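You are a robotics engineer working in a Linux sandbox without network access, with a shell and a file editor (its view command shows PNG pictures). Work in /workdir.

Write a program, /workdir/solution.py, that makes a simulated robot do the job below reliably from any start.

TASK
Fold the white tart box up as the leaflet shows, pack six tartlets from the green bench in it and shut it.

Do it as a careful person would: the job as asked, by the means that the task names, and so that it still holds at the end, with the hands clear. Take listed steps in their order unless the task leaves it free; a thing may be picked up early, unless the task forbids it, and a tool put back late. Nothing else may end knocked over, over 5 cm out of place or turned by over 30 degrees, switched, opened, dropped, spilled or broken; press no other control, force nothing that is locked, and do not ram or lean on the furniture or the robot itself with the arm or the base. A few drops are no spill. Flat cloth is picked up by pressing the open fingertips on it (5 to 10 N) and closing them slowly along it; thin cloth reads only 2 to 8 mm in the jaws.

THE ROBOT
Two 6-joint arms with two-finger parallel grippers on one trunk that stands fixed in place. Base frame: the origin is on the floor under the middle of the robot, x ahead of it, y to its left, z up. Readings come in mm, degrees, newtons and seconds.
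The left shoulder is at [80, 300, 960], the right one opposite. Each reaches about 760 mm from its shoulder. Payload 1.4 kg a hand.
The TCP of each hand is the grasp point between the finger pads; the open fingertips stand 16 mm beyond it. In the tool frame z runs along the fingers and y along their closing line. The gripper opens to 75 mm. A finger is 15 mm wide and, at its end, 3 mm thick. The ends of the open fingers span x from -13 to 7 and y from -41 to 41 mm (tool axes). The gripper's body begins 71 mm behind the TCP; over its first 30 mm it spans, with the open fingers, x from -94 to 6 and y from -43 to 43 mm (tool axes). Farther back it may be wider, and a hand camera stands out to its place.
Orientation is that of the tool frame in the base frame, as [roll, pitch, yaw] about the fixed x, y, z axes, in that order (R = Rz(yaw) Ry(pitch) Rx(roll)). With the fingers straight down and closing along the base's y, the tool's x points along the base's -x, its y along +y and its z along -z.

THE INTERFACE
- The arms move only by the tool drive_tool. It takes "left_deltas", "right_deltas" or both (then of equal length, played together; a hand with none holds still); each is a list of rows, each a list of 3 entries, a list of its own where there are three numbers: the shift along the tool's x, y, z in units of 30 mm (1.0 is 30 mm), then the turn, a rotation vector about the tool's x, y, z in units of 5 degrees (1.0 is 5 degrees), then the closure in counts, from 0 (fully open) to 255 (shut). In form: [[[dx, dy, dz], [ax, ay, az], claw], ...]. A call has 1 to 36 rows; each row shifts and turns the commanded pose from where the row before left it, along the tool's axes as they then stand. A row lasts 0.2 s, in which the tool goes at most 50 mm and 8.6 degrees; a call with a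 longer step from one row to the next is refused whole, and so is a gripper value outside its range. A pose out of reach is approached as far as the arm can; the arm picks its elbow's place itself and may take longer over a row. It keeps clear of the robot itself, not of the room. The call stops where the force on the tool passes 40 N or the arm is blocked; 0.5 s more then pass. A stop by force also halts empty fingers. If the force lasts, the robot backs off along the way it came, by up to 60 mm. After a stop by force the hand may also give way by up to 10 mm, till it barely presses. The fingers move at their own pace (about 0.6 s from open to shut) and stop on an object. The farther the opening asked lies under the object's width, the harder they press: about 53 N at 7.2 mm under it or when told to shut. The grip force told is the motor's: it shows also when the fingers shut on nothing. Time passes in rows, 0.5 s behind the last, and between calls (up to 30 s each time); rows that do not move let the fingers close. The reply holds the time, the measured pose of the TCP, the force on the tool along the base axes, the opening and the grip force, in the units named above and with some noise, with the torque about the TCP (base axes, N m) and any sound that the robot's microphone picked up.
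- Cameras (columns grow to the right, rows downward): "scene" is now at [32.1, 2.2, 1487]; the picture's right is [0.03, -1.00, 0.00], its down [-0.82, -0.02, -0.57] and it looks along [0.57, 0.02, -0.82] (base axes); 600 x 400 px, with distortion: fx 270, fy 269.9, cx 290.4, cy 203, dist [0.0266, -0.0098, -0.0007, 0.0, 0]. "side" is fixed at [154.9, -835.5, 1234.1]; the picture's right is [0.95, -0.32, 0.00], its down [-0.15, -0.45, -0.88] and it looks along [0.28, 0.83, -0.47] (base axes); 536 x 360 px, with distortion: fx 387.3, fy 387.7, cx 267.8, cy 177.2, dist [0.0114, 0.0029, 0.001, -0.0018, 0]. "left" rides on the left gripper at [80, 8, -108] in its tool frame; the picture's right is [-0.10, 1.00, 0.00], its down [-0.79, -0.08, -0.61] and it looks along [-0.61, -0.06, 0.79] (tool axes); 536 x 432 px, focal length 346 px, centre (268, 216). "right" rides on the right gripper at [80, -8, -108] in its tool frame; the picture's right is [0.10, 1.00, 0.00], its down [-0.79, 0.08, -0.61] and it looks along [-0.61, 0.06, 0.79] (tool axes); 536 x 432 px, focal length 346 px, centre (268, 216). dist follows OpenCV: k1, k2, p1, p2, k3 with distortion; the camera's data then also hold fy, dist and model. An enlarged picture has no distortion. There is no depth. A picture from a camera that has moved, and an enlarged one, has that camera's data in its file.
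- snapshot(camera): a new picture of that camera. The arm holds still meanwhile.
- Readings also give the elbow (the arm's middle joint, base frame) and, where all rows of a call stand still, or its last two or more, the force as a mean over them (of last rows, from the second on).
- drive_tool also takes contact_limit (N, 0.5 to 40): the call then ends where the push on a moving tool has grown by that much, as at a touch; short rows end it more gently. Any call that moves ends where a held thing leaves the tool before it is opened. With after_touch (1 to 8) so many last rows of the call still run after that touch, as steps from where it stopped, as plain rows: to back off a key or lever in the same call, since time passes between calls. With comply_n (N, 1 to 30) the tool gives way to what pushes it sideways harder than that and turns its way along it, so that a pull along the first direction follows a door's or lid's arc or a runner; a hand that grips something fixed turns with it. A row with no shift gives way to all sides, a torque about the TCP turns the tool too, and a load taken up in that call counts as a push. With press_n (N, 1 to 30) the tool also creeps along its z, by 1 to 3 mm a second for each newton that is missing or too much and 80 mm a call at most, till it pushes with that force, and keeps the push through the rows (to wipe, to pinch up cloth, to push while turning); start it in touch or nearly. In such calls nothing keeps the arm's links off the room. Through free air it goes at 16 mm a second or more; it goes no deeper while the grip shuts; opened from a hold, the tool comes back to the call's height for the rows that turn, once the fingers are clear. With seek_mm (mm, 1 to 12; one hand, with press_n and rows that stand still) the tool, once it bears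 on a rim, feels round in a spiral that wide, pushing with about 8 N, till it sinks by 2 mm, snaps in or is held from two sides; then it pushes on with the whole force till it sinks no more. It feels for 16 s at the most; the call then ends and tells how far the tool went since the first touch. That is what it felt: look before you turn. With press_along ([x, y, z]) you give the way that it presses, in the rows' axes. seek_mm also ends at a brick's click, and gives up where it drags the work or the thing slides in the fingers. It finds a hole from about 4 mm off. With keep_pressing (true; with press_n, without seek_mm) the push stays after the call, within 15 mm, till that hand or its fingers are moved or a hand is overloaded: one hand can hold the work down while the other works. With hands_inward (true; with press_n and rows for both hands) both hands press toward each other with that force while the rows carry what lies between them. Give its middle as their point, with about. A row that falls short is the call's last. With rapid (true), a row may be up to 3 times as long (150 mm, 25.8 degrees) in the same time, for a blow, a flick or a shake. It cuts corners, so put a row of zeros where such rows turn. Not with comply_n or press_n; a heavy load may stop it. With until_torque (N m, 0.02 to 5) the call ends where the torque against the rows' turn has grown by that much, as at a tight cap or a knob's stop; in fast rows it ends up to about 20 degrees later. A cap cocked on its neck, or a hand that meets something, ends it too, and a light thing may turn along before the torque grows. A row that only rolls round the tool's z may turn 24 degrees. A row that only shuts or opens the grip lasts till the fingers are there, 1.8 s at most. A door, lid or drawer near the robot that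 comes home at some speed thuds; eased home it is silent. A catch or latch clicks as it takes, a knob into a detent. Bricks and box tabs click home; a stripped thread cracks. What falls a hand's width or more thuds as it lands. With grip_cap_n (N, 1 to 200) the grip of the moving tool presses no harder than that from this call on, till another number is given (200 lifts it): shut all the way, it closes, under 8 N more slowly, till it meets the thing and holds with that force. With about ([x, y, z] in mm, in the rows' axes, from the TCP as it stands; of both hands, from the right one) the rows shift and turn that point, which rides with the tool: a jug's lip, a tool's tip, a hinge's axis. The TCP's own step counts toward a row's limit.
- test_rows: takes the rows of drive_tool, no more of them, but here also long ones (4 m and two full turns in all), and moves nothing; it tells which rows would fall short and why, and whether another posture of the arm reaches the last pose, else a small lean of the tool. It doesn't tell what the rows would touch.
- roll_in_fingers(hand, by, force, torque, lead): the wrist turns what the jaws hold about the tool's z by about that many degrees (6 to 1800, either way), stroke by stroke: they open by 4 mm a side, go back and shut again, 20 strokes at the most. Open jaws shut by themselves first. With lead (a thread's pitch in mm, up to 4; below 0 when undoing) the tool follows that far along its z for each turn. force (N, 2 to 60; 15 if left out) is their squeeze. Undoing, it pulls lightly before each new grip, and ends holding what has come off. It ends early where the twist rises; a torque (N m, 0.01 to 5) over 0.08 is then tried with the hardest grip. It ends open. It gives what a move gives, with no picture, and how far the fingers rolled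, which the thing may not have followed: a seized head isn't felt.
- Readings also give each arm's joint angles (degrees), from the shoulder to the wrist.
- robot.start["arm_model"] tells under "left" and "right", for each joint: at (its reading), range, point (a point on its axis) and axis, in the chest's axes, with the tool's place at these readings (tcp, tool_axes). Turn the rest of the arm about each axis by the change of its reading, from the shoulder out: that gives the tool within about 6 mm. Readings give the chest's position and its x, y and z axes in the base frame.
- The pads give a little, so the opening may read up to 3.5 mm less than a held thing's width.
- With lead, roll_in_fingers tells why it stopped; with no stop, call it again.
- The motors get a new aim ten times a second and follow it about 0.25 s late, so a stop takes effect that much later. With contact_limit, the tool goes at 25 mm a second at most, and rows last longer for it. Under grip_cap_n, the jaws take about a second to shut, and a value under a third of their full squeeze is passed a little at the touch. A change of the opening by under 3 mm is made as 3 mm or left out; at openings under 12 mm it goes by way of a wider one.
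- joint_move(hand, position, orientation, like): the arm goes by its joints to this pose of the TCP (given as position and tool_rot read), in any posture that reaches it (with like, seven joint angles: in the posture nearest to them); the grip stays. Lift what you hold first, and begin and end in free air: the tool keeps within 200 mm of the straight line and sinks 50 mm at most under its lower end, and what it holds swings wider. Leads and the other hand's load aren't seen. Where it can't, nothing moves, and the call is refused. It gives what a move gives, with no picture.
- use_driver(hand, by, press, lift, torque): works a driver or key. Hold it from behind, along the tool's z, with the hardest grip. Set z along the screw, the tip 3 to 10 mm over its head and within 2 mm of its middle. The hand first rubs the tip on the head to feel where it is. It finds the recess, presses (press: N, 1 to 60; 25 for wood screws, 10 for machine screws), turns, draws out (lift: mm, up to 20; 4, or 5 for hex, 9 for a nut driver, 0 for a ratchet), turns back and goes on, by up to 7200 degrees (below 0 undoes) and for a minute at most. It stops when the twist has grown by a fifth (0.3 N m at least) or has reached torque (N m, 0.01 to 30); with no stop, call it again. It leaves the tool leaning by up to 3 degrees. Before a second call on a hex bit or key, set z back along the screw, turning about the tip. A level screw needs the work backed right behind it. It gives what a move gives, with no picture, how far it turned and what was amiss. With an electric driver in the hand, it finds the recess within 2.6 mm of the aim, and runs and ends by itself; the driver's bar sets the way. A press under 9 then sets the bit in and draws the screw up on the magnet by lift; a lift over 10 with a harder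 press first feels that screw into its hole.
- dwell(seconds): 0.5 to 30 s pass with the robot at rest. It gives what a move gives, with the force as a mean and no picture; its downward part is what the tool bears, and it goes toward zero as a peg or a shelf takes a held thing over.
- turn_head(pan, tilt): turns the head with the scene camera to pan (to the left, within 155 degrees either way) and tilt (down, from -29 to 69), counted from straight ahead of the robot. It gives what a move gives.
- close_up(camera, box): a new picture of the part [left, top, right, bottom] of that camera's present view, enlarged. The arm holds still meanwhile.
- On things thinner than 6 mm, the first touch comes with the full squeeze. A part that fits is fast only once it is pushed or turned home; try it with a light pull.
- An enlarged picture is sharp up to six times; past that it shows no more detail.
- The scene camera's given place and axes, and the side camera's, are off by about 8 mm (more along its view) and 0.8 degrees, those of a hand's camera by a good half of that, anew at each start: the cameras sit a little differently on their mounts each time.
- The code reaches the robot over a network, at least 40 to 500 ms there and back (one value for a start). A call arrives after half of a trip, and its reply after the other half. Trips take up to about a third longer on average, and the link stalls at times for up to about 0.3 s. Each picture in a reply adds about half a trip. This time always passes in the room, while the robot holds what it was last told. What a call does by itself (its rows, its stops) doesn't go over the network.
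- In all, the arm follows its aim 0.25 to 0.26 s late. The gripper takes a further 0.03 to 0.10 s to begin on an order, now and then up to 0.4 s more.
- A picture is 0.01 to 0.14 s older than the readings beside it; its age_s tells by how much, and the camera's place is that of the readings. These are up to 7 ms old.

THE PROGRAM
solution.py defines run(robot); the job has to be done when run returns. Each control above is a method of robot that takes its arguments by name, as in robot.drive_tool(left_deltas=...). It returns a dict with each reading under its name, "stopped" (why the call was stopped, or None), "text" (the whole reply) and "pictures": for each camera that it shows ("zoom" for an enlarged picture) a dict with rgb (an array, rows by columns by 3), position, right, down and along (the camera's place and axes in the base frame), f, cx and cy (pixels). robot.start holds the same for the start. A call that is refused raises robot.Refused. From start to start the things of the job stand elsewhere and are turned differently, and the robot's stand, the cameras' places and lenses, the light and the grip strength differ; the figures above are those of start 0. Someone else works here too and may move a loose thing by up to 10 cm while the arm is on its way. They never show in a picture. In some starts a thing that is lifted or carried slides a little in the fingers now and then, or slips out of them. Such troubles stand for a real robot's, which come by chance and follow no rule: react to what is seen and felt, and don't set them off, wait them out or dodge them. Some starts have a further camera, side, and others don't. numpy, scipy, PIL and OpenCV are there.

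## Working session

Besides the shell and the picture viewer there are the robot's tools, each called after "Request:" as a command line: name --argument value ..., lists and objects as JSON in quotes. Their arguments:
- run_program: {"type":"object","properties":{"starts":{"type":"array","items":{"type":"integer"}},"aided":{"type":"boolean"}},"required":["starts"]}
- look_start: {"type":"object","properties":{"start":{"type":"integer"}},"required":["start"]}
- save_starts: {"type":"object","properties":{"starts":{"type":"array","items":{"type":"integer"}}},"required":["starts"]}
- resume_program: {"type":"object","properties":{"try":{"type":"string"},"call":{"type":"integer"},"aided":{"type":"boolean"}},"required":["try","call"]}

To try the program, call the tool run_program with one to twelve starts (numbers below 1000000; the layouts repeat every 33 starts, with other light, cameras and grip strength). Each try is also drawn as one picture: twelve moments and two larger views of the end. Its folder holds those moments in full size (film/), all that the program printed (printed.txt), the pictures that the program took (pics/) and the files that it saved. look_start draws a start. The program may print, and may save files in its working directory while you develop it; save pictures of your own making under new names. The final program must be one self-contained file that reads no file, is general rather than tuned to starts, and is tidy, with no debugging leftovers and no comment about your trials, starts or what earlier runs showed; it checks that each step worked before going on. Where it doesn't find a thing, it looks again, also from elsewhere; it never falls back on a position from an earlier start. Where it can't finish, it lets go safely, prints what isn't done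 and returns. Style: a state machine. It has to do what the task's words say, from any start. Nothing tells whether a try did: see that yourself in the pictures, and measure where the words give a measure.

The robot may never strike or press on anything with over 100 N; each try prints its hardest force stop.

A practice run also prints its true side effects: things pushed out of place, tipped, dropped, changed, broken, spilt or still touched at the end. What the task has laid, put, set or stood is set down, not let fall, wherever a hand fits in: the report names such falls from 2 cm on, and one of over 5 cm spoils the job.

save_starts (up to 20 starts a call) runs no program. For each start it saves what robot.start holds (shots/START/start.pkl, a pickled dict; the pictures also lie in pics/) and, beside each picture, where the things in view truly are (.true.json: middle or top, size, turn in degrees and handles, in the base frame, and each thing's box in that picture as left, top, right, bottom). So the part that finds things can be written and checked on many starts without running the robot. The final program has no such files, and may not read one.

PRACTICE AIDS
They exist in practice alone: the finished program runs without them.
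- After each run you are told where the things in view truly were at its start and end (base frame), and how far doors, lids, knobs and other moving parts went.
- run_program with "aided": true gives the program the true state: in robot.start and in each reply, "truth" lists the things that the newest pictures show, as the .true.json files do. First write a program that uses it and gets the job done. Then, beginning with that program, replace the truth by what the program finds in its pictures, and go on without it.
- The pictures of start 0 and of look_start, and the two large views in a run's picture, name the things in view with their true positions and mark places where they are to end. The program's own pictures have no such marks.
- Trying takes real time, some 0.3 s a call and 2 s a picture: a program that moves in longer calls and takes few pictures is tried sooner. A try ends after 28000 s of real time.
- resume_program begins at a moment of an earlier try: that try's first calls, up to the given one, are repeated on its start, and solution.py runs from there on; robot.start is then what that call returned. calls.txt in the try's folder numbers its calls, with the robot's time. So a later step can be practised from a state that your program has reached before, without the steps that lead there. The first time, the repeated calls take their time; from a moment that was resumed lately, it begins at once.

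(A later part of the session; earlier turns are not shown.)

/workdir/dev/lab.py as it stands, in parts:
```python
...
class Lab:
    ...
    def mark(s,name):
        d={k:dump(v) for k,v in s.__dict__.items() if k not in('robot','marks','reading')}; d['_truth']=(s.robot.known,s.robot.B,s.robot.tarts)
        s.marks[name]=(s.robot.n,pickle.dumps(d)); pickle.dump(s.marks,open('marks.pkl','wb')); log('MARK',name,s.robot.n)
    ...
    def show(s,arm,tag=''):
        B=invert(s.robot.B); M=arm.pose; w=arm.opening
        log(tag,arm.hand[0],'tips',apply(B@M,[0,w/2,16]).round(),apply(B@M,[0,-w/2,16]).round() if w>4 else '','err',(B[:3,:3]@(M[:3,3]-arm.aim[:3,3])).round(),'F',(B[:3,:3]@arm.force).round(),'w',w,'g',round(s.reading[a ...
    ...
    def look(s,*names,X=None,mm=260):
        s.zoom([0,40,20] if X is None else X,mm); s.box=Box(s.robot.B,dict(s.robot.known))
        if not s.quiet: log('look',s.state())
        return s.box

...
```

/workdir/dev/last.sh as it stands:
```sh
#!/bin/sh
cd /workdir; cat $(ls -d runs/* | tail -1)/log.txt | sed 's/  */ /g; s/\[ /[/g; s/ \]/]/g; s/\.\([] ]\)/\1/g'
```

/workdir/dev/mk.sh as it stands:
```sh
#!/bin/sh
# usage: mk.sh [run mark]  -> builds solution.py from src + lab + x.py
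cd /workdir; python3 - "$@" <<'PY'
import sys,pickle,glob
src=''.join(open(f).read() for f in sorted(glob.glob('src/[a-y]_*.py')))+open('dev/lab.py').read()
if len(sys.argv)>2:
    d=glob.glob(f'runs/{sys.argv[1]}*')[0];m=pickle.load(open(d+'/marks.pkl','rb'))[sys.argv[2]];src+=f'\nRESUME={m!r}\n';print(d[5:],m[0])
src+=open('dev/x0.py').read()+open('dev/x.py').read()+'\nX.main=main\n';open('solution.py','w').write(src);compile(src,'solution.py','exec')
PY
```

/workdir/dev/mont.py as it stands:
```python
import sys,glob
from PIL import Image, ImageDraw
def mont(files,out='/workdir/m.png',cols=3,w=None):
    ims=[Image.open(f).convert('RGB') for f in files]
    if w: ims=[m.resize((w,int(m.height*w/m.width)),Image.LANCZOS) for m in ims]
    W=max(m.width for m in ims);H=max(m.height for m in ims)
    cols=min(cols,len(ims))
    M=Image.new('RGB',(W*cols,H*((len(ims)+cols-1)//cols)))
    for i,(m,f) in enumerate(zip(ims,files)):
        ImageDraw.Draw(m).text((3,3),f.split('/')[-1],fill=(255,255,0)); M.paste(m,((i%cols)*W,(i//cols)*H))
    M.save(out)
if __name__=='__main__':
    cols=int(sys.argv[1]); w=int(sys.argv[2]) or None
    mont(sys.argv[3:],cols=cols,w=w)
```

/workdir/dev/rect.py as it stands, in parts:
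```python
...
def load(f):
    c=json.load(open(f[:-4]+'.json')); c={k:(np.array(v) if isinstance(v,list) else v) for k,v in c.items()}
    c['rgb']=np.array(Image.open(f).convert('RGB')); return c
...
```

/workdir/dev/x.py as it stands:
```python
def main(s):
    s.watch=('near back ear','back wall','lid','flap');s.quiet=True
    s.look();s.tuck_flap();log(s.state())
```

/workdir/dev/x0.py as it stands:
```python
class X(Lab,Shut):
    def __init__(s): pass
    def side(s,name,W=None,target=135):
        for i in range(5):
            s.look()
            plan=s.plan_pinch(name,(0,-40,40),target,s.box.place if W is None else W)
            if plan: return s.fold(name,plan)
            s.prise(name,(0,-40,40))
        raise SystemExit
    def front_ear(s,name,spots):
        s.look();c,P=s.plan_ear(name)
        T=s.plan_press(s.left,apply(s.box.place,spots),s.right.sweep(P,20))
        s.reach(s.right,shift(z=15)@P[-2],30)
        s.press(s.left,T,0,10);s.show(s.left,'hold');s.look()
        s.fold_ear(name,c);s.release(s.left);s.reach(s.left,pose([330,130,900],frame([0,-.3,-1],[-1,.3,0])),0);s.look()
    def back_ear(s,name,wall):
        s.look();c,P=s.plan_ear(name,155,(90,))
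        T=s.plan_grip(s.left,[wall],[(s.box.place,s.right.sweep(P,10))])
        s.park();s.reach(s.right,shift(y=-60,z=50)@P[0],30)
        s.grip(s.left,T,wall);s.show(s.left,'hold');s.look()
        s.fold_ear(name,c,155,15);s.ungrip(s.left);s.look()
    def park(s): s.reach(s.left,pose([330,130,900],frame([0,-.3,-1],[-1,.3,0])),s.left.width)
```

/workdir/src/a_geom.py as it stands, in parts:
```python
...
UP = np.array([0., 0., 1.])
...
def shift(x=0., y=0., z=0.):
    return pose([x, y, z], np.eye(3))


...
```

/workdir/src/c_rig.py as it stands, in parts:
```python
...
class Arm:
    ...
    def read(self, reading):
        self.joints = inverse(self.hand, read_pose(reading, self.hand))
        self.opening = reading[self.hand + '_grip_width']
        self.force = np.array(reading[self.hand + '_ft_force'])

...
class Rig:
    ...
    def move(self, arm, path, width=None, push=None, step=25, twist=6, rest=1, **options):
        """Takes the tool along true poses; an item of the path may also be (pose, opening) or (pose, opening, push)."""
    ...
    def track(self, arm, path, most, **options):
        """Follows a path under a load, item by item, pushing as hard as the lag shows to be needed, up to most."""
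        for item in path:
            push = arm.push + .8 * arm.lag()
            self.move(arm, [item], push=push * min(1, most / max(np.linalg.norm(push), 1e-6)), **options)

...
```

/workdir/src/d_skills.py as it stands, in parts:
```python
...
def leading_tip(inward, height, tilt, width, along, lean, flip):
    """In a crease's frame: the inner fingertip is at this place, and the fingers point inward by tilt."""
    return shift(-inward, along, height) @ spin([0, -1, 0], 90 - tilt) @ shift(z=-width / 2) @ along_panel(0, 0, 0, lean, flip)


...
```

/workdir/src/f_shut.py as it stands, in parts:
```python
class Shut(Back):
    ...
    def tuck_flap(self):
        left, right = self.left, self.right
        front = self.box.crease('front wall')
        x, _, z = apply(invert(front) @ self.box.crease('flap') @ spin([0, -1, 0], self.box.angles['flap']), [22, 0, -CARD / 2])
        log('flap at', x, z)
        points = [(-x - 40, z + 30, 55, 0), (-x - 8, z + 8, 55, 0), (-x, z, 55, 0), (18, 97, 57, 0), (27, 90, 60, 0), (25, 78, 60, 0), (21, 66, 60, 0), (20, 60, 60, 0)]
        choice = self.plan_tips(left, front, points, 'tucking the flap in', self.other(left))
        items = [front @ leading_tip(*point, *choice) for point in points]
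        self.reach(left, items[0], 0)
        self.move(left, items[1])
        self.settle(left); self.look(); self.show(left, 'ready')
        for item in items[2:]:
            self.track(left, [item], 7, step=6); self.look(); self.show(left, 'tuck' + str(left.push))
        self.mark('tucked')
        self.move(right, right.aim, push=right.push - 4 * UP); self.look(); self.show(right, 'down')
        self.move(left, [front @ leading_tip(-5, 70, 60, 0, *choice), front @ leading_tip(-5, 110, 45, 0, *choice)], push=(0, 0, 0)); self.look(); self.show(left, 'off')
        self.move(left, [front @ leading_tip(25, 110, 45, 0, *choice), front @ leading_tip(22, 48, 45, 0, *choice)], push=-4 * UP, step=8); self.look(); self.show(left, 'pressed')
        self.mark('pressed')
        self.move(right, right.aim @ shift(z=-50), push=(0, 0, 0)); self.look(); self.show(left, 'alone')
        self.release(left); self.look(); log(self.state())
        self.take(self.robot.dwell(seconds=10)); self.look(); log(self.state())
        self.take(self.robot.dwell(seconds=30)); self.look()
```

```bash
cd /workdir; python3 - <<'E'
s=open('src/f_shut.py').read()
s=s.replace("(27, 90, 60, 0), (25, 78, 60, 0), (21, 66, 60, 0), (20, 60, 60, 0)]","(27, 90, 60, 0), (25, 78, 60, 0), (21, 68, 60, 0)]")
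i=s.index("        self.mark('tucked')"); j=s.index("        self.move(left, [front @ leading_tip(25, 110")
s=s[:i]+'''        self.mark('tucked')
        start = right.aim
        for drop in 6, 12, 15:
            self.track(right, [shift(z=-drop) @ start], 12); self.look(); self.show(right, 'down' + str(right.push))
        self.move(left, front @ leading_tip(-25, 72, 60, 0, *choice), push=(0, 0, 0)); self.look(); self.show(left, 'off')
        self.move(left, front @ leading_tip(-15, 110, 45, 0, *choice))
'''+s[j:]
s=s.replace("[front @ leading_tip(25, 110, 45, 0, *choice), front @ leading_tip(22, 48, 45, 0, *choice)], push=-4 * UP, step=8)","[front @ leading_tip(30, 100, 45, 0, *choice), front @ leading_tip(30, 50, 45, 0, *choice), (front @ leading_tip(30, 50, 45, 0, *choice), None, -5 * UP)], step=8)")
open('src/f_shut.py','w').write(s)
E
dev/mk.sh 079 lid
```

```text
079_start0 338
```

Request:
resume_program --try "079_start0" --call 338 --aided true

```text
start 0: the program ran to its end; ended at 825 s after 36 calls; force stops 0; side effects: none; picture: runs/082_start0/film.png
truly, at the start (base frame, mm): white tart box middle [441.0, -94.0, 751.0], turned 165.0 degrees; tartlet middle [388.0, 171.0, 760.0], turned -89.0 degrees; white tart box inside top [441.0, -96.0, 753.0], turned 165.0 degrees; tartlet middle [389.0, 295.0, 760.0], turned -41.0 degrees; tartlet middle [580.0, 150.0, 760.0], turned 87.0 degrees; tartlet middle [463.0, 152.0, 760.0], turned -25.0 degrees; tartlet middle [619.0, 256.0, 760.0], turned 123.0 degrees; tartlet middle [482.0, 294.0, 760.0], turned 22.0 degrees; white tart box right side middle [317.0, -60.0, 751.0], turned to 0.0 degrees (shut 90.0, open 0.0); white tart box right back ear middle [290.0,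 -160.0, 751.0], turned to 0.0 degrees (shut 90.0, open 0.0); white tart box right front ear middle [345.0, 41.0, 751.0], turned to -0.0 degrees (shut 90.0, open 0.0); white tart box back wall middle [414.0, -194.0, 751.0], turned to -0.0 degrees (shut 90.0, open 0.0); white tart box right lid wing middle [273.0, -261.0, 751.0], turned to 0.0 degrees (shut 90.0, open 0.0); white tart box front wall middle [468.0, 6.0, 751.0], turned to -0.0 degrees (shut 90.0, open 0.0); white tart box wall top middle [476.0, 33.0, 751.0], turned to -0.0 degrees (shut 90.0, open 0.0); white tart box inner wall middle [483.0, 59.0, 751.0], turned to -0.0 degrees (shut 90.0, open 0.0)
truly, at the end (base frame, mm): white tart box middle [416.0, -160.0, 751.0], turned 169.0 degrees; tartlet middle [388.0, 171.0, 760.0], turned -89.0 degrees; tartlet middle [389.0, 295.0, 760.0], turned -41.0 degrees; tartlet middle [580.0, 150.0, 760.0], turned 87.0 degrees; tartlet middle [463.0, 152.0, 760.0], turned -25.0 degrees; tartlet middle [619.0, 256.0, 760.0], turned 123.0 degrees; tartlet middle [482.0, 294.0, 760.0], turned 22.0 degrees; white tart box wall top middle [431.0, -86.0, 801.0], turned to 76.0 degrees (shut 90.0, open 0.0); white tart box back wall middle [400.0, -239.0, 776.0], turned to 87.6 degrees (shut 90.0, open 0.0); white tart box inner wall middle [430.0, -89.0, 778.0], turned to 103.0 degrees (shut 90.0, open 0.0); white tart box lid middle [414.0, -167.0, 797.0], turned to 95.0 degrees (shut 90.0, open 0.0); white tart box front wall middle [431.0, -83.0, 776.0], turned to 89.6 degrees (shut 90.0, open 0.0); white tart box lid flap middle [429.0, -94.0, 774.0], turned to 84.7 degrees (shut 90.0, open 0.0); white tart box left back ear middle [475.0, -250.0, 775.0], turned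 to 89.5 degrees (shut 90.0, open 0.0); white tart box right front ear middle [357.0, -71.0, 776.0], turned to 89.6 degrees (shut 90.0, open 0.0); white tart box left lid wing middle [512.0, -185.0, 778.0], turned to 90.2 degrees (shut 90.0, open 0.0)
truly, parts that move: white tart box right side turns from 90 (shut) to 0 (open) degrees: 0 at the start, 0 to 90.2 on the way, 90.2 at the end; white tart box right back ear turns from 90 (shut) to 0 (open) degrees: 0 at the start, 0 to 91.4 on the way, 91.4 at the end; white tart box right front ear turns from 90 (shut) to 0 (open) degrees: -0 at the start, -0 to 89.6 on the way, 89.6 at the end; white tart box back wall turns from 90 (shut) to 0 (open) degrees: -0 at the start, -0 to 90.5 on the way, 87.6 at the end; white tart box right lid wing turns from 90 (shut) to 0 (open) degrees: 0 at the start, 0 to 91 on the way, 90 at the end; white tart box front wall turns from 90 (shut) to 0 (open) degrees: -0 at the start, -0 to 89.6 on the way, 89.6 at the end; white tart box wall top turns from 90 (shut) to 0 (open) degrees: -0 at the start, -0 to 76 on the way, 76 at the end; white tart box inner wall turns from 90 (shut) to 0 (open) degrees: -0 at the start, -0 to 103 on the way, 103 at the end
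```

```bash
cd /workdir; dev/last.sh
```

```text
flap at -8.0 111.3
tucking the flap in (0, 0, 1) 10.0
ready l tips [-2 -79 120] err [-1 1 -1] F [-11 2 -3] w 0.0 g 40 box[416 -165] y169 t0 nbe=91 bw=90 l=61 f=56
tuck[-0 0.3 0.2] l tips [0 -75 107] err [1 -4 -5] F [1 -2 4] w 0.0 g 41 box[416 -165] y169 t0 nbe=91 bw=90 l=62 f=58
tuck[0.1 0 0.2] l tips [0 -67 97] err [0 -6 -1] F [-0 -3 5] w 0.0 g 41 box[417 -165] y169 t0 nbe=91 bw=90 l=63 f=79
tuck[0.4 -1.7 -0.3] l tips [-6 -58 91] err [-6 -5 -0] F [-2 -5 4] w 0.0 g 41 box[417 -166] y169 t0 nbe=91 bw=86 l=72 f=88
tuck[-0 -3.1 -0.7] l tips [-3 -60 77] err [-4 -4 -2] F [-2 -4 4] w 0.0 g 41 box[417 -167] y169 t0 nbe=91 bw=85 l=74 f=94
tuck[-0.2 -4.1 -1] l tips [-3 -60 67] err [-3 -0 -2] F [-1 -4 4] w 0.0 g 41 box[417 -167] y169 t0 nbe=91 bw=85 l=74 f=98
MARK tucked 354
down[-1.9 -0.2 0.4] r tips [3 42 66] [4 83 27] err [0 0 2] F [1 3 7] w 56.2 g 1 box[417 -167] y169 t0 nbe=91 bw=85 l=75 f=98
down[-1.5 1 0.1] r tips [4 41 61] [5 82 22] err [1 -0 3] F [-1 4 8] w 56.2 g 2 box[417 -167] y169 t0 nbe=91 bw=86 l=80 f=98
down[-0.8 2.2 -0.7] r tips [4 41 61] [5 81 21] err [1 -1 5] F [1 5 11] w 56.6 g 2 box[417 -167] y169 t0 nbe=91 bw=86 l=80 f=98
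off l tips [-6 -99 72] err [-3 0 -1] F [-9 2 -3] w 0.0 g 41 box[416 -160] y169 t0 nbe=91 bw=86 l=81 f=92
pressed l tips [-3 -44 46] err [-1 -1 -6] F [-2 -1 8] w 0.0 g 41 box[416 -159] y169 t0 nbe=91 bw=88 l=95 f=85
MARK pressed 365
alone l tips [-3 -44 45] err [-1 -1 -6] F [-3 -0 9] w 0.0 g 41 box[416 -159] y169 t0 nbe=91 bw=88 l=95 f=85
box[416 -160] y169 t0 nbe=91 bw=88 l=95 f=85
box[416 -160] y169 t0 nbe=91 bw=88 l=95 f=85
box[416 -160] y169 t0 nbe=91 bw=88 l=95 f=85
```

```bash
cd /workdir; python3 dev/mont.py 2 600 $(ls runs/082*/pics/*.png | tail -2)
```

```text
(no output)
```

View /workdir/m.png

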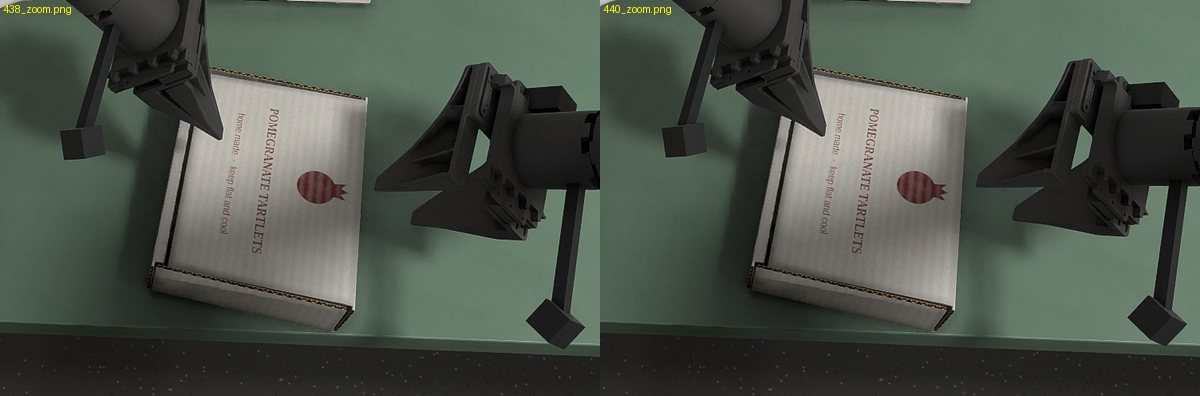

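```bash
cd /workdir; cat dev/cal2.py dev/fitflat.py; sed -n 1,40p dev/lib.py; cat runs/082*/pics/440_zoom.json; ls runs/005_start0 runs/005_start0/pics | head -60
```

```text
from cal import *
for s in (0,1,7):
    D=pickle.load(open(f'../runs/005_start{s}/data.pkl','rb'))
    for o in out:
        if o[0]!=s: continue
        h=o[1];T=read_pose(o[2],h)
        k=max(i for i,d in enumerate(D) if d[0]==h and np.linalg.norm(read_pose(d[4],h)[:3,3]-T[:3,3])<4)
        # backlash state from the history of measured joints
        qs=[inverse(h,read_pose(d[4],h)) for d in D[:k+1] if d[0]==h]
        w=.25;y=qs[0].copy()
        for q in qs: y=np.clip(y,q-w,q+w)
        o[2]['play']=(qs[-1]-y)/w; o[2]['gap']=inverse(h,D[k][1])-qs[-1]
def pred(h,r,p,x,mode):
    T=read_pose(r,h);q=inverse(h,T);X=XS0[h]
    dq=x[6:12].copy()
    if 'g' in mode: dq+=grav(h,q)*x[12:18]
    if 'p' in mode: dq+=r['play']*x[18:24]
    if 'c' in mode: dq+=r['gap']*x[18:24]
    if 'k' in mode: dq+=(q-[0,40,90,30,90,0])/100*x[24:30]
    Tt=forward(h,q+dq)
    if 'b' in mode:
        c=np.array([60,300*SIGN[h],960]);Tt=pose(c,np.eye(3))@dT(x[30:36])@pose(-c,np.eye(3))@Tt
    return Tt@X@dT(x[:6]),Tt
for s in (0,1,7):
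    for h in ('right','left'):
        O=[o for o in out if o[0]==s and o[1]==h];XS0={h:XS[s,h]}
        for mode in ('b','bp','bc','bpg'):
            def f(x,raw=False):
                R=[]
                for o in O:
                    C=o[4]@dT(np.r_[x[36:38],0,0,0,x[38]])@np.linalg.inv(o[5]);Cp,Tt=pred(h,o[2],o[3],x,mode)
                    Tm=C@np.linalg.inv(Cp)@Tt
                    R.append(np.r_[Tm[:3,3]-Tt[:3,3],rotvec(Tm[:3,:3]@Tt[:3,:3].T)*6])
                if raw: return np.array(R)/[1,1,1,6,6,6]
                return np.r_[np.ravel(R),x[:3]/4,x[3:6]/.5,x[6:12]/3,x[12:30]/.5,x[30:33]/3,x[33:36]/.5,x[36:39]*2]
            o=least_squares(f,np.zeros(39));x=o.x
            print(s,h,mode,'rms',f(x,True).std(0))
            if mode=='bpg': print('    he',x[:6],'off',x[6:12],'g',x[12:18],'\n    play',x[18:24],'base',x[30:36])
from lib import *
from scipy.optimize import least_squares
from scipy.ndimage import map_coordinates
np.set_printoptions(precision=2, suppress=True, linewidth=200)
HALF=np.array([(0.0, -180.7), (39.5, -180.7), (41.5, -183.7), (72.0, -183.7), (73.5, -180.7), (97.9, -180.8), (101.0, -131.0), (105.0, -127.5), (106.5, -134.7), (140.3, -134.7), (150.3, -114.6), (150.2, -76.3), (152.1, -76.3), (152.1, 75.8), (150.1, 75.8), (150.2, 111.8), (140.2, 131.9), (107.0, 131.9), (103.5, 128.5), (100.0, 134.0), (104.2, 135.0), (111.6, 137.5), (122.7, 149.0), (131.7, 162.8), (139.7, 178.7), (139.6, 252.3), (100.0, 268.0), (100.0, 275.5), (93.8, 276.1), (82.6, 315.1), (0.0, 315.0)])
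SKIP={1,3,6,7,11,13,17,18,19,26,27}
TOP=2.8
def samples(half=HALF,step=5):
    P=[];N=[];I=[]
    for i,(a,b) in enumerate(zip(half,half[1:])):
        if i in SKIP: continue
        L=np.linalg.norm(b-a);d=(b-a)/L;n=np.array([d[1],-d[0]])
        k=max(int((L-4)/step),1)
        for t in (np.arange(k)+.5)/k:
            p=a+d*(2+t*(L-4))
            for s in (1,-1):
                P.append([s*p[0],p[1],TOP]);N.append([s*n[0],n[1],0]);I.append((i,s,(2+t*(L-4))/L))
    return np.array(P),np.array(N),np.array(I)
def cam_pose(p): return pose(p['position'],np.column_stack([p['right'],p['down'],p['along']]))
def ortho(T):
    T=T.copy();T[:3,:3]=Rot.from_matrix(T[:3,:3]).as_matrix();return T
def pix(p,M,P):
    X=apply(M,P);return np.stack([p['cx']+p['f']*X[:,0]/X[:,2],p['cy']+p['f']*X[:,1]/X[:,2]],-1)
def free(uv,W=536,H=432):
    u,v=uv.T
    return (u>3)&(u<W-4)&(v>3)&(v<350)&(np.abs(u-268)>np.minimum((v-150)*.72,125))
def fit(p,M,search=True,free=free,half=HALF):
    P,N,I=samples(half)
    red=np.log(p['rgb'][...,0].astype(np.float32)+15)
    if search:
        g=cv2.GaussianBlur(red,(0,0),3);best=(-9,M)
        for roll in range(-6,7,2):
            M1=pose([0,0,0],turn(UP,roll))@M
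            uv=pix(p,M1,P[::2]);n=pix(p,M1,P[::2]+N[::2])-uv;n/=np.linalg.norm(n,axis=1)[:,None]
            for du in range(-48,49,5):
                for dv in range(-48,49,5):
                    q=uv+[du,dv];ok=free(q)
                    a=np.clip((q-5*n)[ok].round().astype(int),0,[535,431]);b=np.clip((q+5*n)[ok].round().astype(int),0,[535,431])
                    sc=np.clip(g[a[:,1],a[:,0]]-g[b[:,1],b[:,0]],-.2,.5).sum()/(ok.sum()+15)
                    if sc>best[0]: best=(sc,pose([0,0,0],from_rotvec(np.degrees([-dv/p['f']/1.1,du/p['f']/1.1,0])))@M1)
        M=best[1]
    g=cv2.GaussianBlur(p['rgb'][...,0].astype(np.float32),(0,0),.8)
    for rng in (16,12,8,5,3,3):
        uv=pix(p,M,P);T=np.c_[-N[:,1],N[:,0],N[:,2]]
        t=pix(p,M,P+T)-uv;t/=np.linalg.norm(t,axis=1)[:,None];n=np.c_[t[:,1],-t[:,0]]
        n*=np.sign(((pix(p,M,P+N)-uv)*n).sum(1))[:,None]
        s=np.arange(-rng-1,rng+1.1,.5)
        Q=uv[:,None]+n[:,None]*s[None,:,None]
        v=map_coordinates(g,[Q[...,1],Q[...,0]],order=1,mode='nearest')
        d=v[:,:-2]-v[:,2:];k=np.clip(d.argmax(1),1,d.shape[1]-2);r=np.arange(len(k))
        a,b,c=d[r,k-1],d[r,k],d[r,k+1]
        off=s[k+1]+.5*np.clip(.5*(a-c)/np.minimum(a-2*b+c,-1e-6),-1,1)
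        E=uv+n*off[:,None];ok=free(E)&free(uv)&(b>6)
        M0=M
        f=lambda x:(((pix(p,pose(x[:3],from_rotvec(x[3:]))@M0,P[ok])-E[ok])*n[ok]).sum(1))
        o=least_squares(f,np.zeros(6),loss='cauchy',f_scale=rng/6)
        M=pose(o.x[:3],from_rotvec(o.x[3:]))@M0
    return M,dict(E=E[ok],n=n[ok],I=I[ok],res=o.fun,seen=free(uv).sum())
if __name__=='__main__':
    out=[]
    for s in (0,1,7):
        B,shots=pickle.load(open(f'../runs/005_start{s}/shots.pkl','rb'))
        for h,r in shots:
            if h=='scene': continue
            p=r['pictures'][h];C=ortho(cam_pose(p));M0=np.linalg.inv(C)@B
            M,info=fit(p,M0)
            good=(np.abs(info['res'])<1).sum()/info['seen']
            out.append((s,h,{k:v for k,v in r.items() if k!='pictures'},{k:v for k,v in p.items() if k!='rgb'},B,M,info,good))
    pickle.dump(out,open('fits.pkl','wb'))
    print(np.array([o[-1] for o in out]))
import numpy as np, json, pickle, cv2
from scipy.spatial.transform import Rotation as Rot

UP = np.array([0., 0., 1.])
SIGN = {'left': 1, 'right': -1}
LIMITS = np.array([[-148, 173], [-88, 118], [2, 175], [-88, 88], [2, 178], [-118, 118]], float)
WRIST = np.array([-44., 0., -166.3])


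def unit(v):
    v = np.asarray(v, float)
    return v / np.linalg.norm(v)


def turn(axis, deg):
    return Rot.from_rotvec(unit(axis) * np.radians(deg)).as_matrix()


def rotvec(R):
    return np.degrees(Rot.from_matrix(R).as_rotvec())


def from_rotvec(v):
    return Rot.from_rotvec(np.radians(v)).as_matrix()


def pose(p, R):
    T = np.eye(4)
    T[:3, :3] = R
    T[:3, 3] = p
    return T


def frame(z, x):
    z = unit(z)
    x = unit(np.asarray(x, float) - z * (z @ np.asarray(x, float)))
    return np.column_stack([x, np.cross(z, x), z])


def apply(T, p):
{"position": [32.1, 2.2, 1487.0], "right": [0.0282, -0.9996, 0.0], "down": [-0.8192, -0.0231, -0.5731], "along": [0.5729, 0.0161, -0.8195], "f": 914.6, "cx": 59.7, "cy": 75.5, "age_s": 0.103}runs/005_start0:
calls.txt
data.pkl
film
film.png
log.txt
pics
printed.txt
shots.pkl
solution.py

runs/005_start0/pics:
000_left.json
000_left.png
000_right.json
000_right.png
000_scene.json
000_scene.png
000_side.json
000_side.png
003_zoom.json
003_zoom.png
012_right.json
012_right.png
017_right.json
017_right.png
022_right.json
022_right.png
027_right.json
027_right.png
032_right.json
032_right.png
037_right.json
037_right.png
044_right.json
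044_right.png
050_right.json
050_right.png
057_right.json
057_right.png
063_right.json
063_right.png
068_right.json
068_right.png
073_right.json
073_right.png
078_right.json
078_right.png
083_right.json
083_right.png
089_right.json
089_right.png
095_right.json
095_right.png
105_left.json
105_left.png
109_left.json
109_left.png
115_left.json
115_left.png
```

```bash
cd /workdir; python3 dev/mont.py 4 450 $(for i in 0 1 2 3 4 5 6 7 8 9 10 11; do ls shots/$i/pics/000_scene.png; done)
```

```text
(no output)
```

View /workdir/m.png

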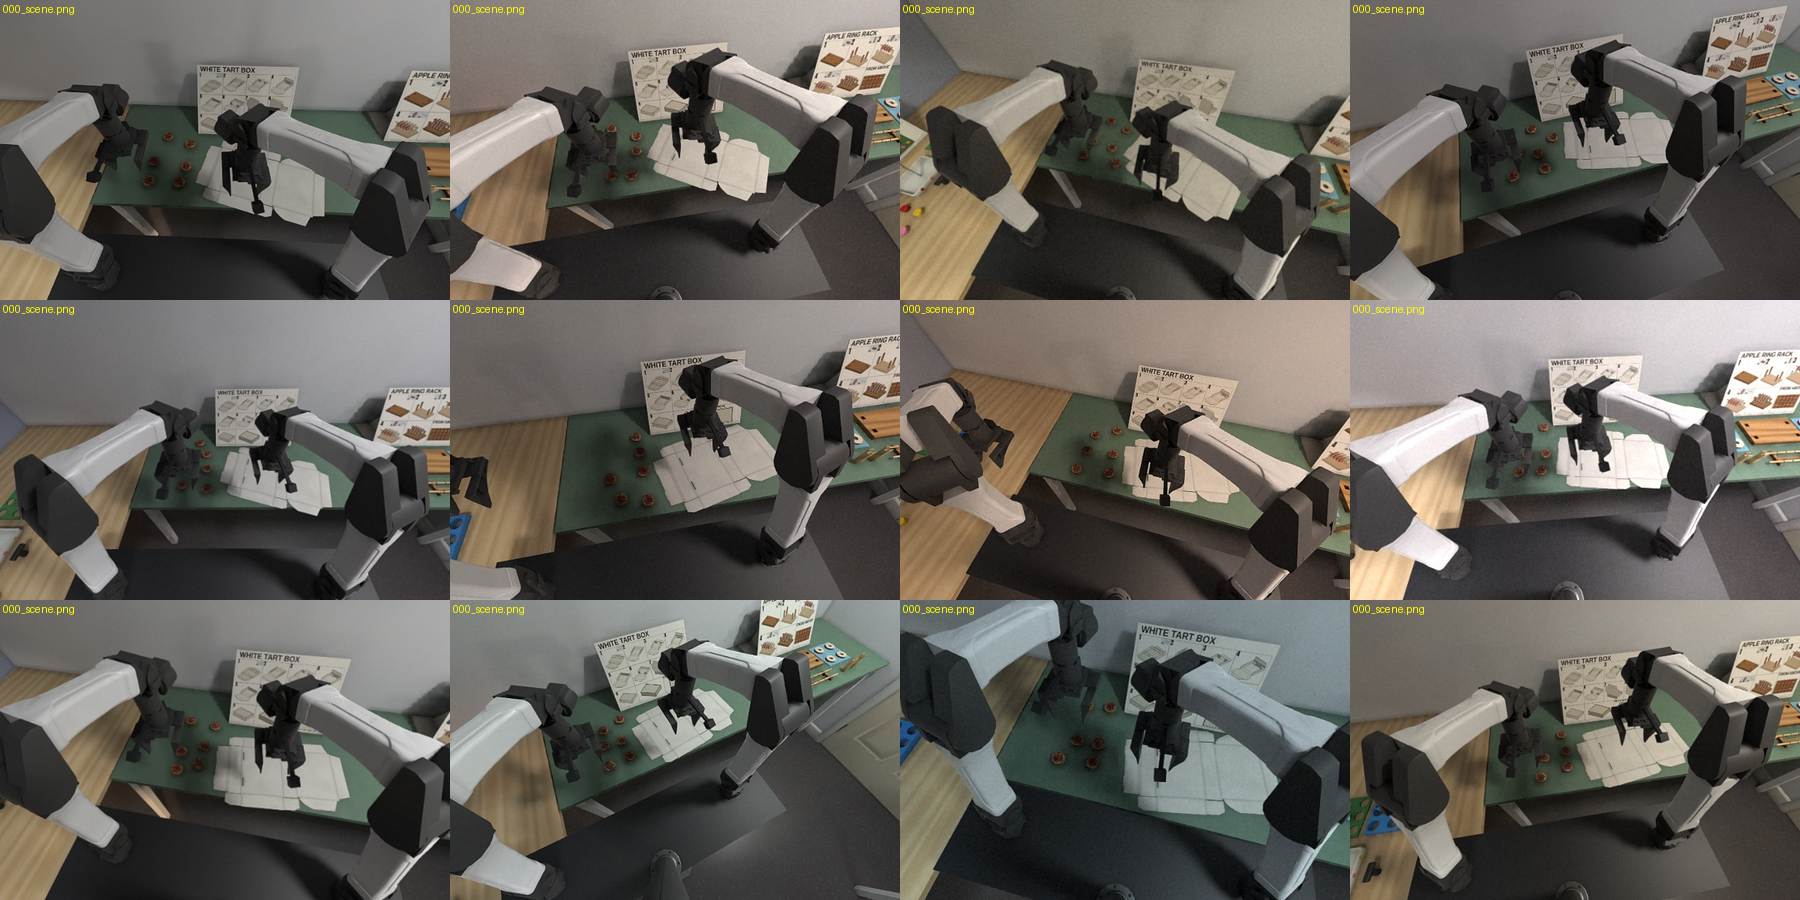

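```bash
cd /workdir; python3 dev/mont.py 3 0 runs/005_start7/pics/003_zoom.png runs/005_start7/pics/022_right.png runs/005_start7/pics/109_left.png; python3 -c "
from PIL import Image
print(Image.open('runs/005_start7/pics/003_zoom.png').size, Image.open('runs/082_start0/pics/440_zoom.png').size)"; cat runs/005_start7/pics/003_zoom.json; sed -n '/^def run/,$p' runs/005_start7/solution.py; python3 - <<'E'
import pickle,numpy as np
for i in range(20):
    s=pickle.load(open(f'shots/{i}/start.pkl','rb'));p=s['pictures']['scene']
    print(i,p['rgb'].shape[:2],round(p['f']),np.round(p['position']),s['head pan, tilt'] if 'head pan, tilt' in s else '',np.round(s['left_position']),np.round(s['right_position']),'side' in s['pictures'],s['pictures']['left']['rgb'].shape[:2],round(s['pictures']['left']['f']))
E
```

```text
(600, 396) (600, 396)
{"position": [28.6, -4.7, 1483.3], "right": [-0.0634, -0.998, 0.0], "down": [-0.8443, 0.0536, -0.5332], "along": [0.5321, -0.0338, -0.846], "f": 787.2, "cx": 110.4, "cy": 171.8, "age_s": 0.081}def run(robot):
    b=Bot(robot); B=true_box(robot.start); shots=[]
    park={h:pose([250,480*SIGN[h],1020],frame([0,0,-1],[-1,-.5*SIGN[h],0])) for h in SIGN}
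    b.jump('left',park['left']);b.jump('right',park['right'])
    shots.append(('scene',b.zoom(apply(B,[0,60,0]),330)))
    rng=np.random.default_rng(0)
    for h in ('right','left'):
        for claw in (0,128,255):
            b.go(h,park[h],claw=claw,hold=4)
        n=0
        while n<(16 if h=='right' else 10):
            tilt=rng.uniform(0,50); az=rng.uniform(0,360)
            R=turn([np.cos(az),np.sin(az),0],tilt)@turn(UP,rng.uniform(0,360))@frame([0,0,-1],[-1,0,0])
            al=R@unit([-.68,0,.73]); 
            if al[2]>-.7: continue
            aim=apply(B,[rng.uniform(-50,50),rng.uniform(-60,200),0]); cam=aim-al*rng.uniform(260,400)
            al2=R@unit([-.45,0,.89]); cam=aim-al2*rng.uniform(280,400)
            T=pose(cam-R@[80,0,-108],R)
            if margin(h,T)<10 or T[2,3]<830 or apply(T,WRIST)[0]>520 or T[0,3]>520 or T[0,3]<250 or cam[0]>520: continue
            qa,qb=b.des[h],inverse(h,T)
            mid=[forward(h,qa+(qb-qa)*t) for t in np.linspace(0,1,10)]
            if min(M[2,3] for M in mid)<820 or max(M[0,3] for M in mid)>540: continue
            n+=1
            b.go(h,T,joint=True,hold=2);b.show(h,'go')
            b.settle(h);b.show(h,'  set')
            shots.append((h,robot.snapshot(camera=h)))
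        b.jump(h,park[h])
    b.save(); pickle.dump((B,shots),open('shots.pkl','wb'))
0 (400, 600) 270 [  32.    2. 1487.] [1.6, 55.0] [336. 294. 958.] [267. -61. 959.] True (432, 536) 346
1 (400, 600) 252 [  25.  -12. 1481.] [-9.8, 59.8] [305. 145. 960.] [ 302. -138.  998.] True (432, 536) 346
2 (400, 600) 244 [  28.   17. 1484.] [13.2, 57.0] [324. 232. 998.] [270. -16. 961.] True (432, 536) 346
3 (400, 600) 262 [  25.  -21. 1483.] [-16.6, 58.3] [321.  81. 962.] [ 338. -205.  984.] True (432, 536) 346
4 (400, 600) 234 [  38.   -0. 1494.] [-0.1, 50.2] [ 308.  124. 1001.] [ 354. -174.  959.] True (432, 536) 346
5 (400, 600) 272 [  30.  -13. 1485.] [-9.6, 56.2] [273. 442. 985.] [ 355. -175.  960.] True (432, 536) 346
6 (400, 600) 246 [  26.   18. 1483.] [14.0, 57.8] [222. 510. 956.] [270. -36. 961.] True (432, 536) 346
7 (400, 600) 247 [  29.   -5. 1483.] [-3.6, 57.8] [301. 145. 959.] [318. -98. 960.] True (432, 536) 346
8 (400, 600) 272 [  26.   14. 1482.] [10.7, 58.8] [319. 236. 983.] [324. -90. 961.] True (432, 536) 346
9 (400, 600) 239 [  15.  -29. 1476.] [-25.3, 63.3] [316.  98. 960.] [ 309. -247.  959.] True (432, 536) 346
10 (400, 600) 315 [  20.   17. 1477.] [14.4, 62.7] [329. 215. 996.] [269. -10. 961.] True (432, 536) 346
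11 (400, 600) 248 [  28.  -11. 1483.] [-8.2, 58.1] [323.  87. 961.] [ 346. -271.  993.] True (432, 536) 346
12 (400, 600) 236 [2.200e+01 1.000e+00 1.477e+03] [1.0, 63.2] [311. 130. 986.] [ 303. -140.  960.] True (432, 536) 346
13 (400, 600) 232 [  35.    6. 1491.] [4.3, 52.0] [353. 180. 959.] [264. -56. 961.] True (432, 536) 346
14 (400, 600) 307 [  20.    5. 1476.] [4.0, 64.1] [254. 477. 979.] [ 314. -114.  961.] True (432, 536) 346
15 (400, 600) 236 [  24.  -17. 1480.] [-13.4, 60.0] [341. 205. 960.] [ 316. -109.  960.] True (432, 536) 346
16 (400, 600) 273 [  15.  -17. 1473.] [-15.3, 66.3] [296. 411. 961.] [ 317. -235. 1006.] True (432, 536) 346
17 (400, 600) 264 [  26.    8. 1476.] [6.3, 60.7] [ 227.  493. 1008.] [267. -66. 994.] True (432, 536) 346
18 (400, 600) 260 [  26.   -8. 1481.] [-6.4, 59.9] [318.  97. 962.] [ 332. -218.  960.] True (432, 536) 346
19 (400, 600) 256 [  15.  -22. 1475.] [-19.9, 65.0] [ 279.  441. 1010.] [ 363. -218.  982.] True (432, 536) 346Traceback (most recent call last):
  File "/workdir/dev/mont.py", line 14, in <module>
    mont(sys.argv[3:],cols=cols,w=w)
    ~~~~^^^^^^^^^^^^^^^^^^^^^^^^^^^^
  File "/workdir/dev/mont.py", line 4, in mont
    ims=[Image.open(f).convert('RGB') for f in files]
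         ~~~~~~~~~~^^^
    fp = builtins.open(filename, "rb")
FileNotFoundError: [Errno 2] No such file or directory: 'runs/005_start7/pics/022_right.png'
```

View /workdir/m.png

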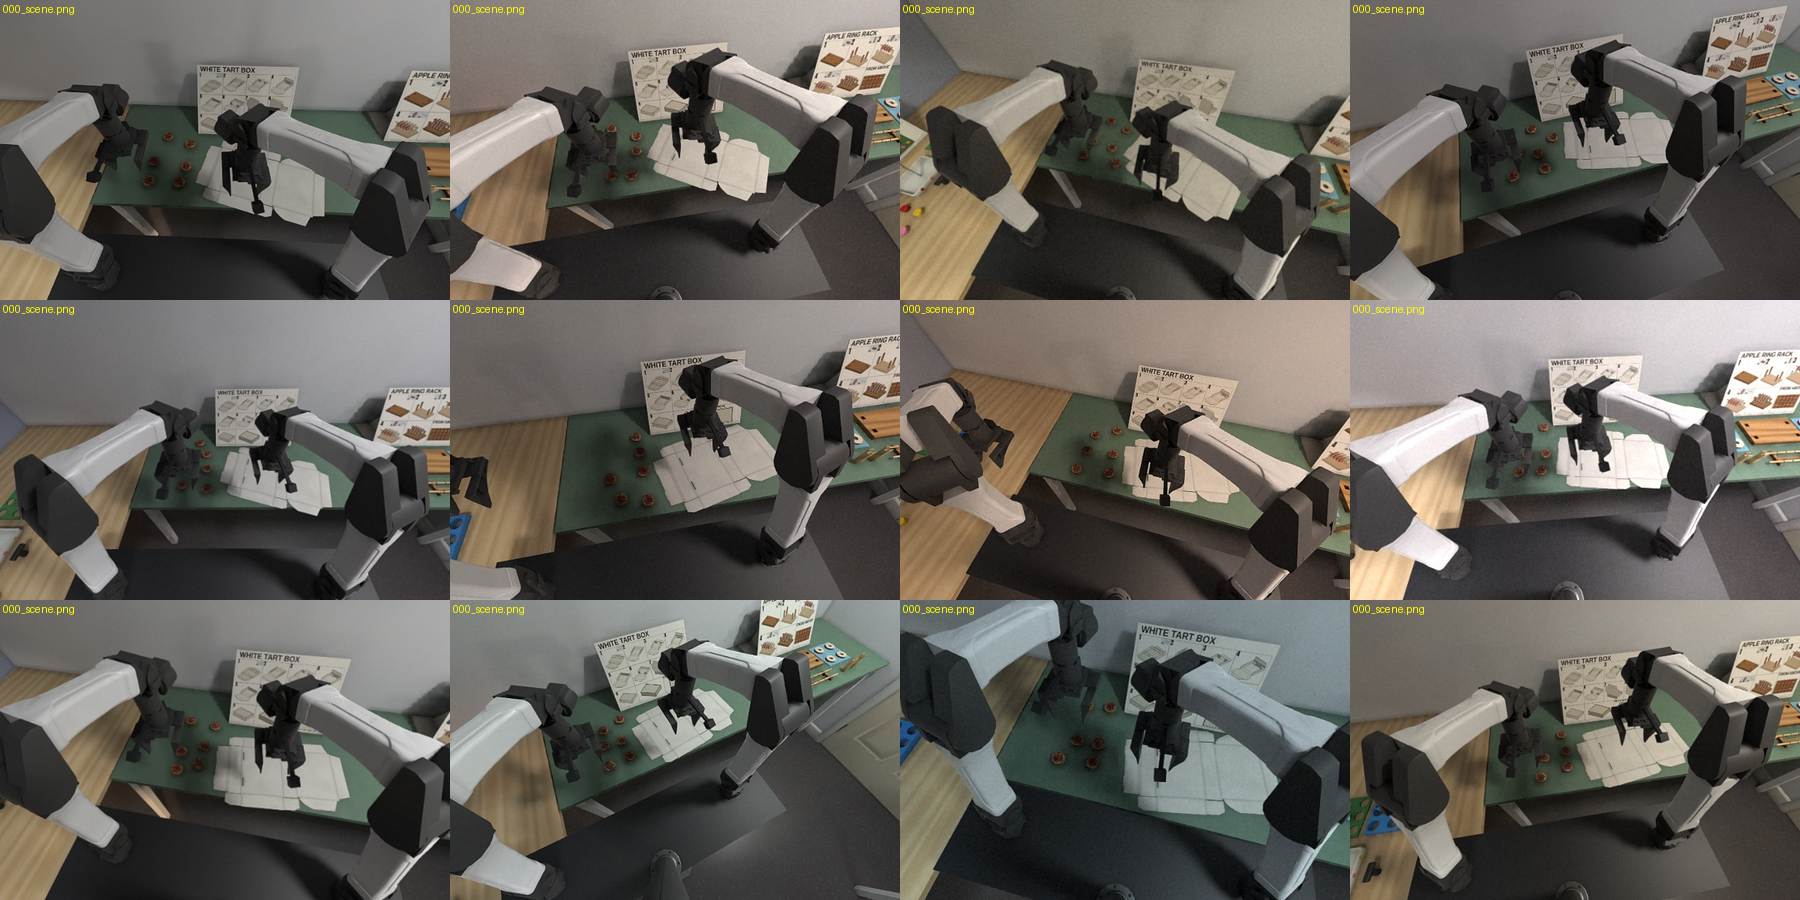

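```bash
cd /workdir; python3 dev/mont.py 3 0 runs/005_start7/pics/003_zoom.png $(ls runs/005_start7/pics/*_right.png | sed -n 3p) $(ls runs/005_start7/pics/*_left.png | sed -n 3p) && echo ok
```

```text
ok
```

View /workdir/m.png

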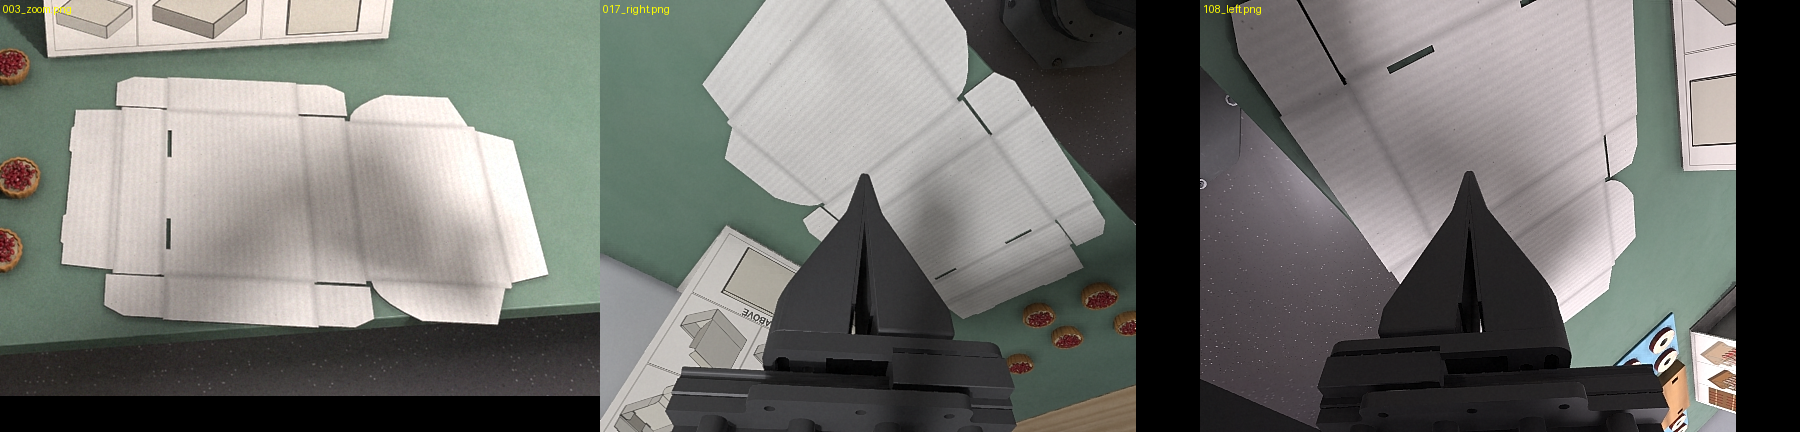

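```bash
cd /workdir; python3 - <<'E'
import json,glob,numpy as np
np.set_printoptions(precision=0,suppress=True,linewidth=200)
for i in range(20):
    T={};B=None
    for f in glob.glob(f'shots/{i}/pics/*.true.json'):
        for t in json.load(open(f))['things']:
            if t['name']=='tartlet': T[tuple(t['centre'][:2])]=1
            if t['name']=='white tart box': B=t
    T=np.array(list(T));d=np.minimum(np.linalg.norm(T-[60,300],axis=1),np.linalg.norm(T-[60,-300],axis=1));o=np.argsort(-d)
    D=np.linalg.norm(T[:,None]-T,axis=2)+np.eye(len(T))*999
    print(i,B['centre'][:2],B['yaw']%360,'d',d[o],'far',T[o[0]],'y',T[:,1].min(),T[:,1].max(),'gap',D.min().round())
E
```

```text
0 [441.0, -94.0] 165.0 d [561. 541. 429. 422. 352. 329.] far [619. 256.] y 150.0 295.0 gap 77.0
1 [448.0, -202.0] 150.0 d [582. 564. 495. 439. 385. 356.] far [623. 151.] y 40.0 154.0 gap 77.0
2 [498.0, -97.0] 155.0 d [620. 599. 468. 465. 405. 374.] far [674. 217.] y 124.0 290.0 gap 88.0
3 [481.0, -333.0] 166.0 d [619. 520. 507. 500. 430. 403.] far [615. -25.] y -107.0 90.0 gap 77.0
4 [515.0, -202.0] 163.0 d [686. 619. 536. 493. 437. 408.] far [719. 111.] y 63.0 182.0 gap 90.0
5 [403.0, -221.0] 193.0 d [598. 530. 455. 380. 373. 321.] far [596.  35.] y 14.0 150.0 gap 84.0
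6 [472.0, -89.0] 189.0 d [570. 501. 441. 403. 351. 297.] far [615. 168.] y 141.0 287.0 gap 98.0
7 [451.0, -178.0] 173.0 d [621. 544. 484. 449. 399. 354.] far [635.  66.] y 58.0 176.0 gap 85.0
8 [431.0, -85.0] 185.0 d [574. 564. 457. 396. 375. 314.] far [609. 134.] y 134.0 251.0 gap 84.0
9 [452.0, -283.0] 187.0 d [590. 574. 501. 491. 424. 400.] far [598. -58.] y -58.0 63.0 gap 79.0
10 [375.0, -112.0] 191.0 d [509. 483. 353. 331. 288. 244.] far [553. 175.] y 173.0 290.0 gap 72.0
11 [450.0, -313.0] 188.0 d [578. 553. 487. 483. 419. 392.] far [584. -56.] y -63.0 69.0 gap 84.0
12 [403.0, -213.0] 187.0 d [563. 557. 439. 407. 392. 336.] far [605. 158.] y 3.0 158.0 gap 77.0
13 [480.0, -104.0] 168.0 d [650. 558. 464. 435. 345. 343.] far [697. 173.] y 103.0 248.0 gap 90.0
14 [346.0, -171.0] 150.0 d [543. 446. 399. 348. 330. 254.] far [560.  89.] y 68.0 192.0 gap 79.0
15 [427.0, -174.0] 179.0 d [581. 511. 428. 385. 337. 310.] far [599.  83.] y 67.0 196.0 gap 79.0
16 [370.0, -342.0] 189.0 d [481. 440. 429. 417. 346. 286.] far [453.  23.] y -89.0 132.0 gap 78.0
17 [402.0, -122.0] 186.0 d [523. 497. 418. 392. 319. 300.] far [548. 113.] y 113.0 240.0 gap 78.0
18 [440.0, -259.0] 184.0 d [617. 536. 453. 410. 345. 340.] far [604.  -8.] y -53.0 93.0 gap 79.0
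19 [511.0, -299.0] 156.0 d [610. 599. 549. 529. 469. 451.] far [615. -47.] y -47.0 86.0 gap 82.0
```

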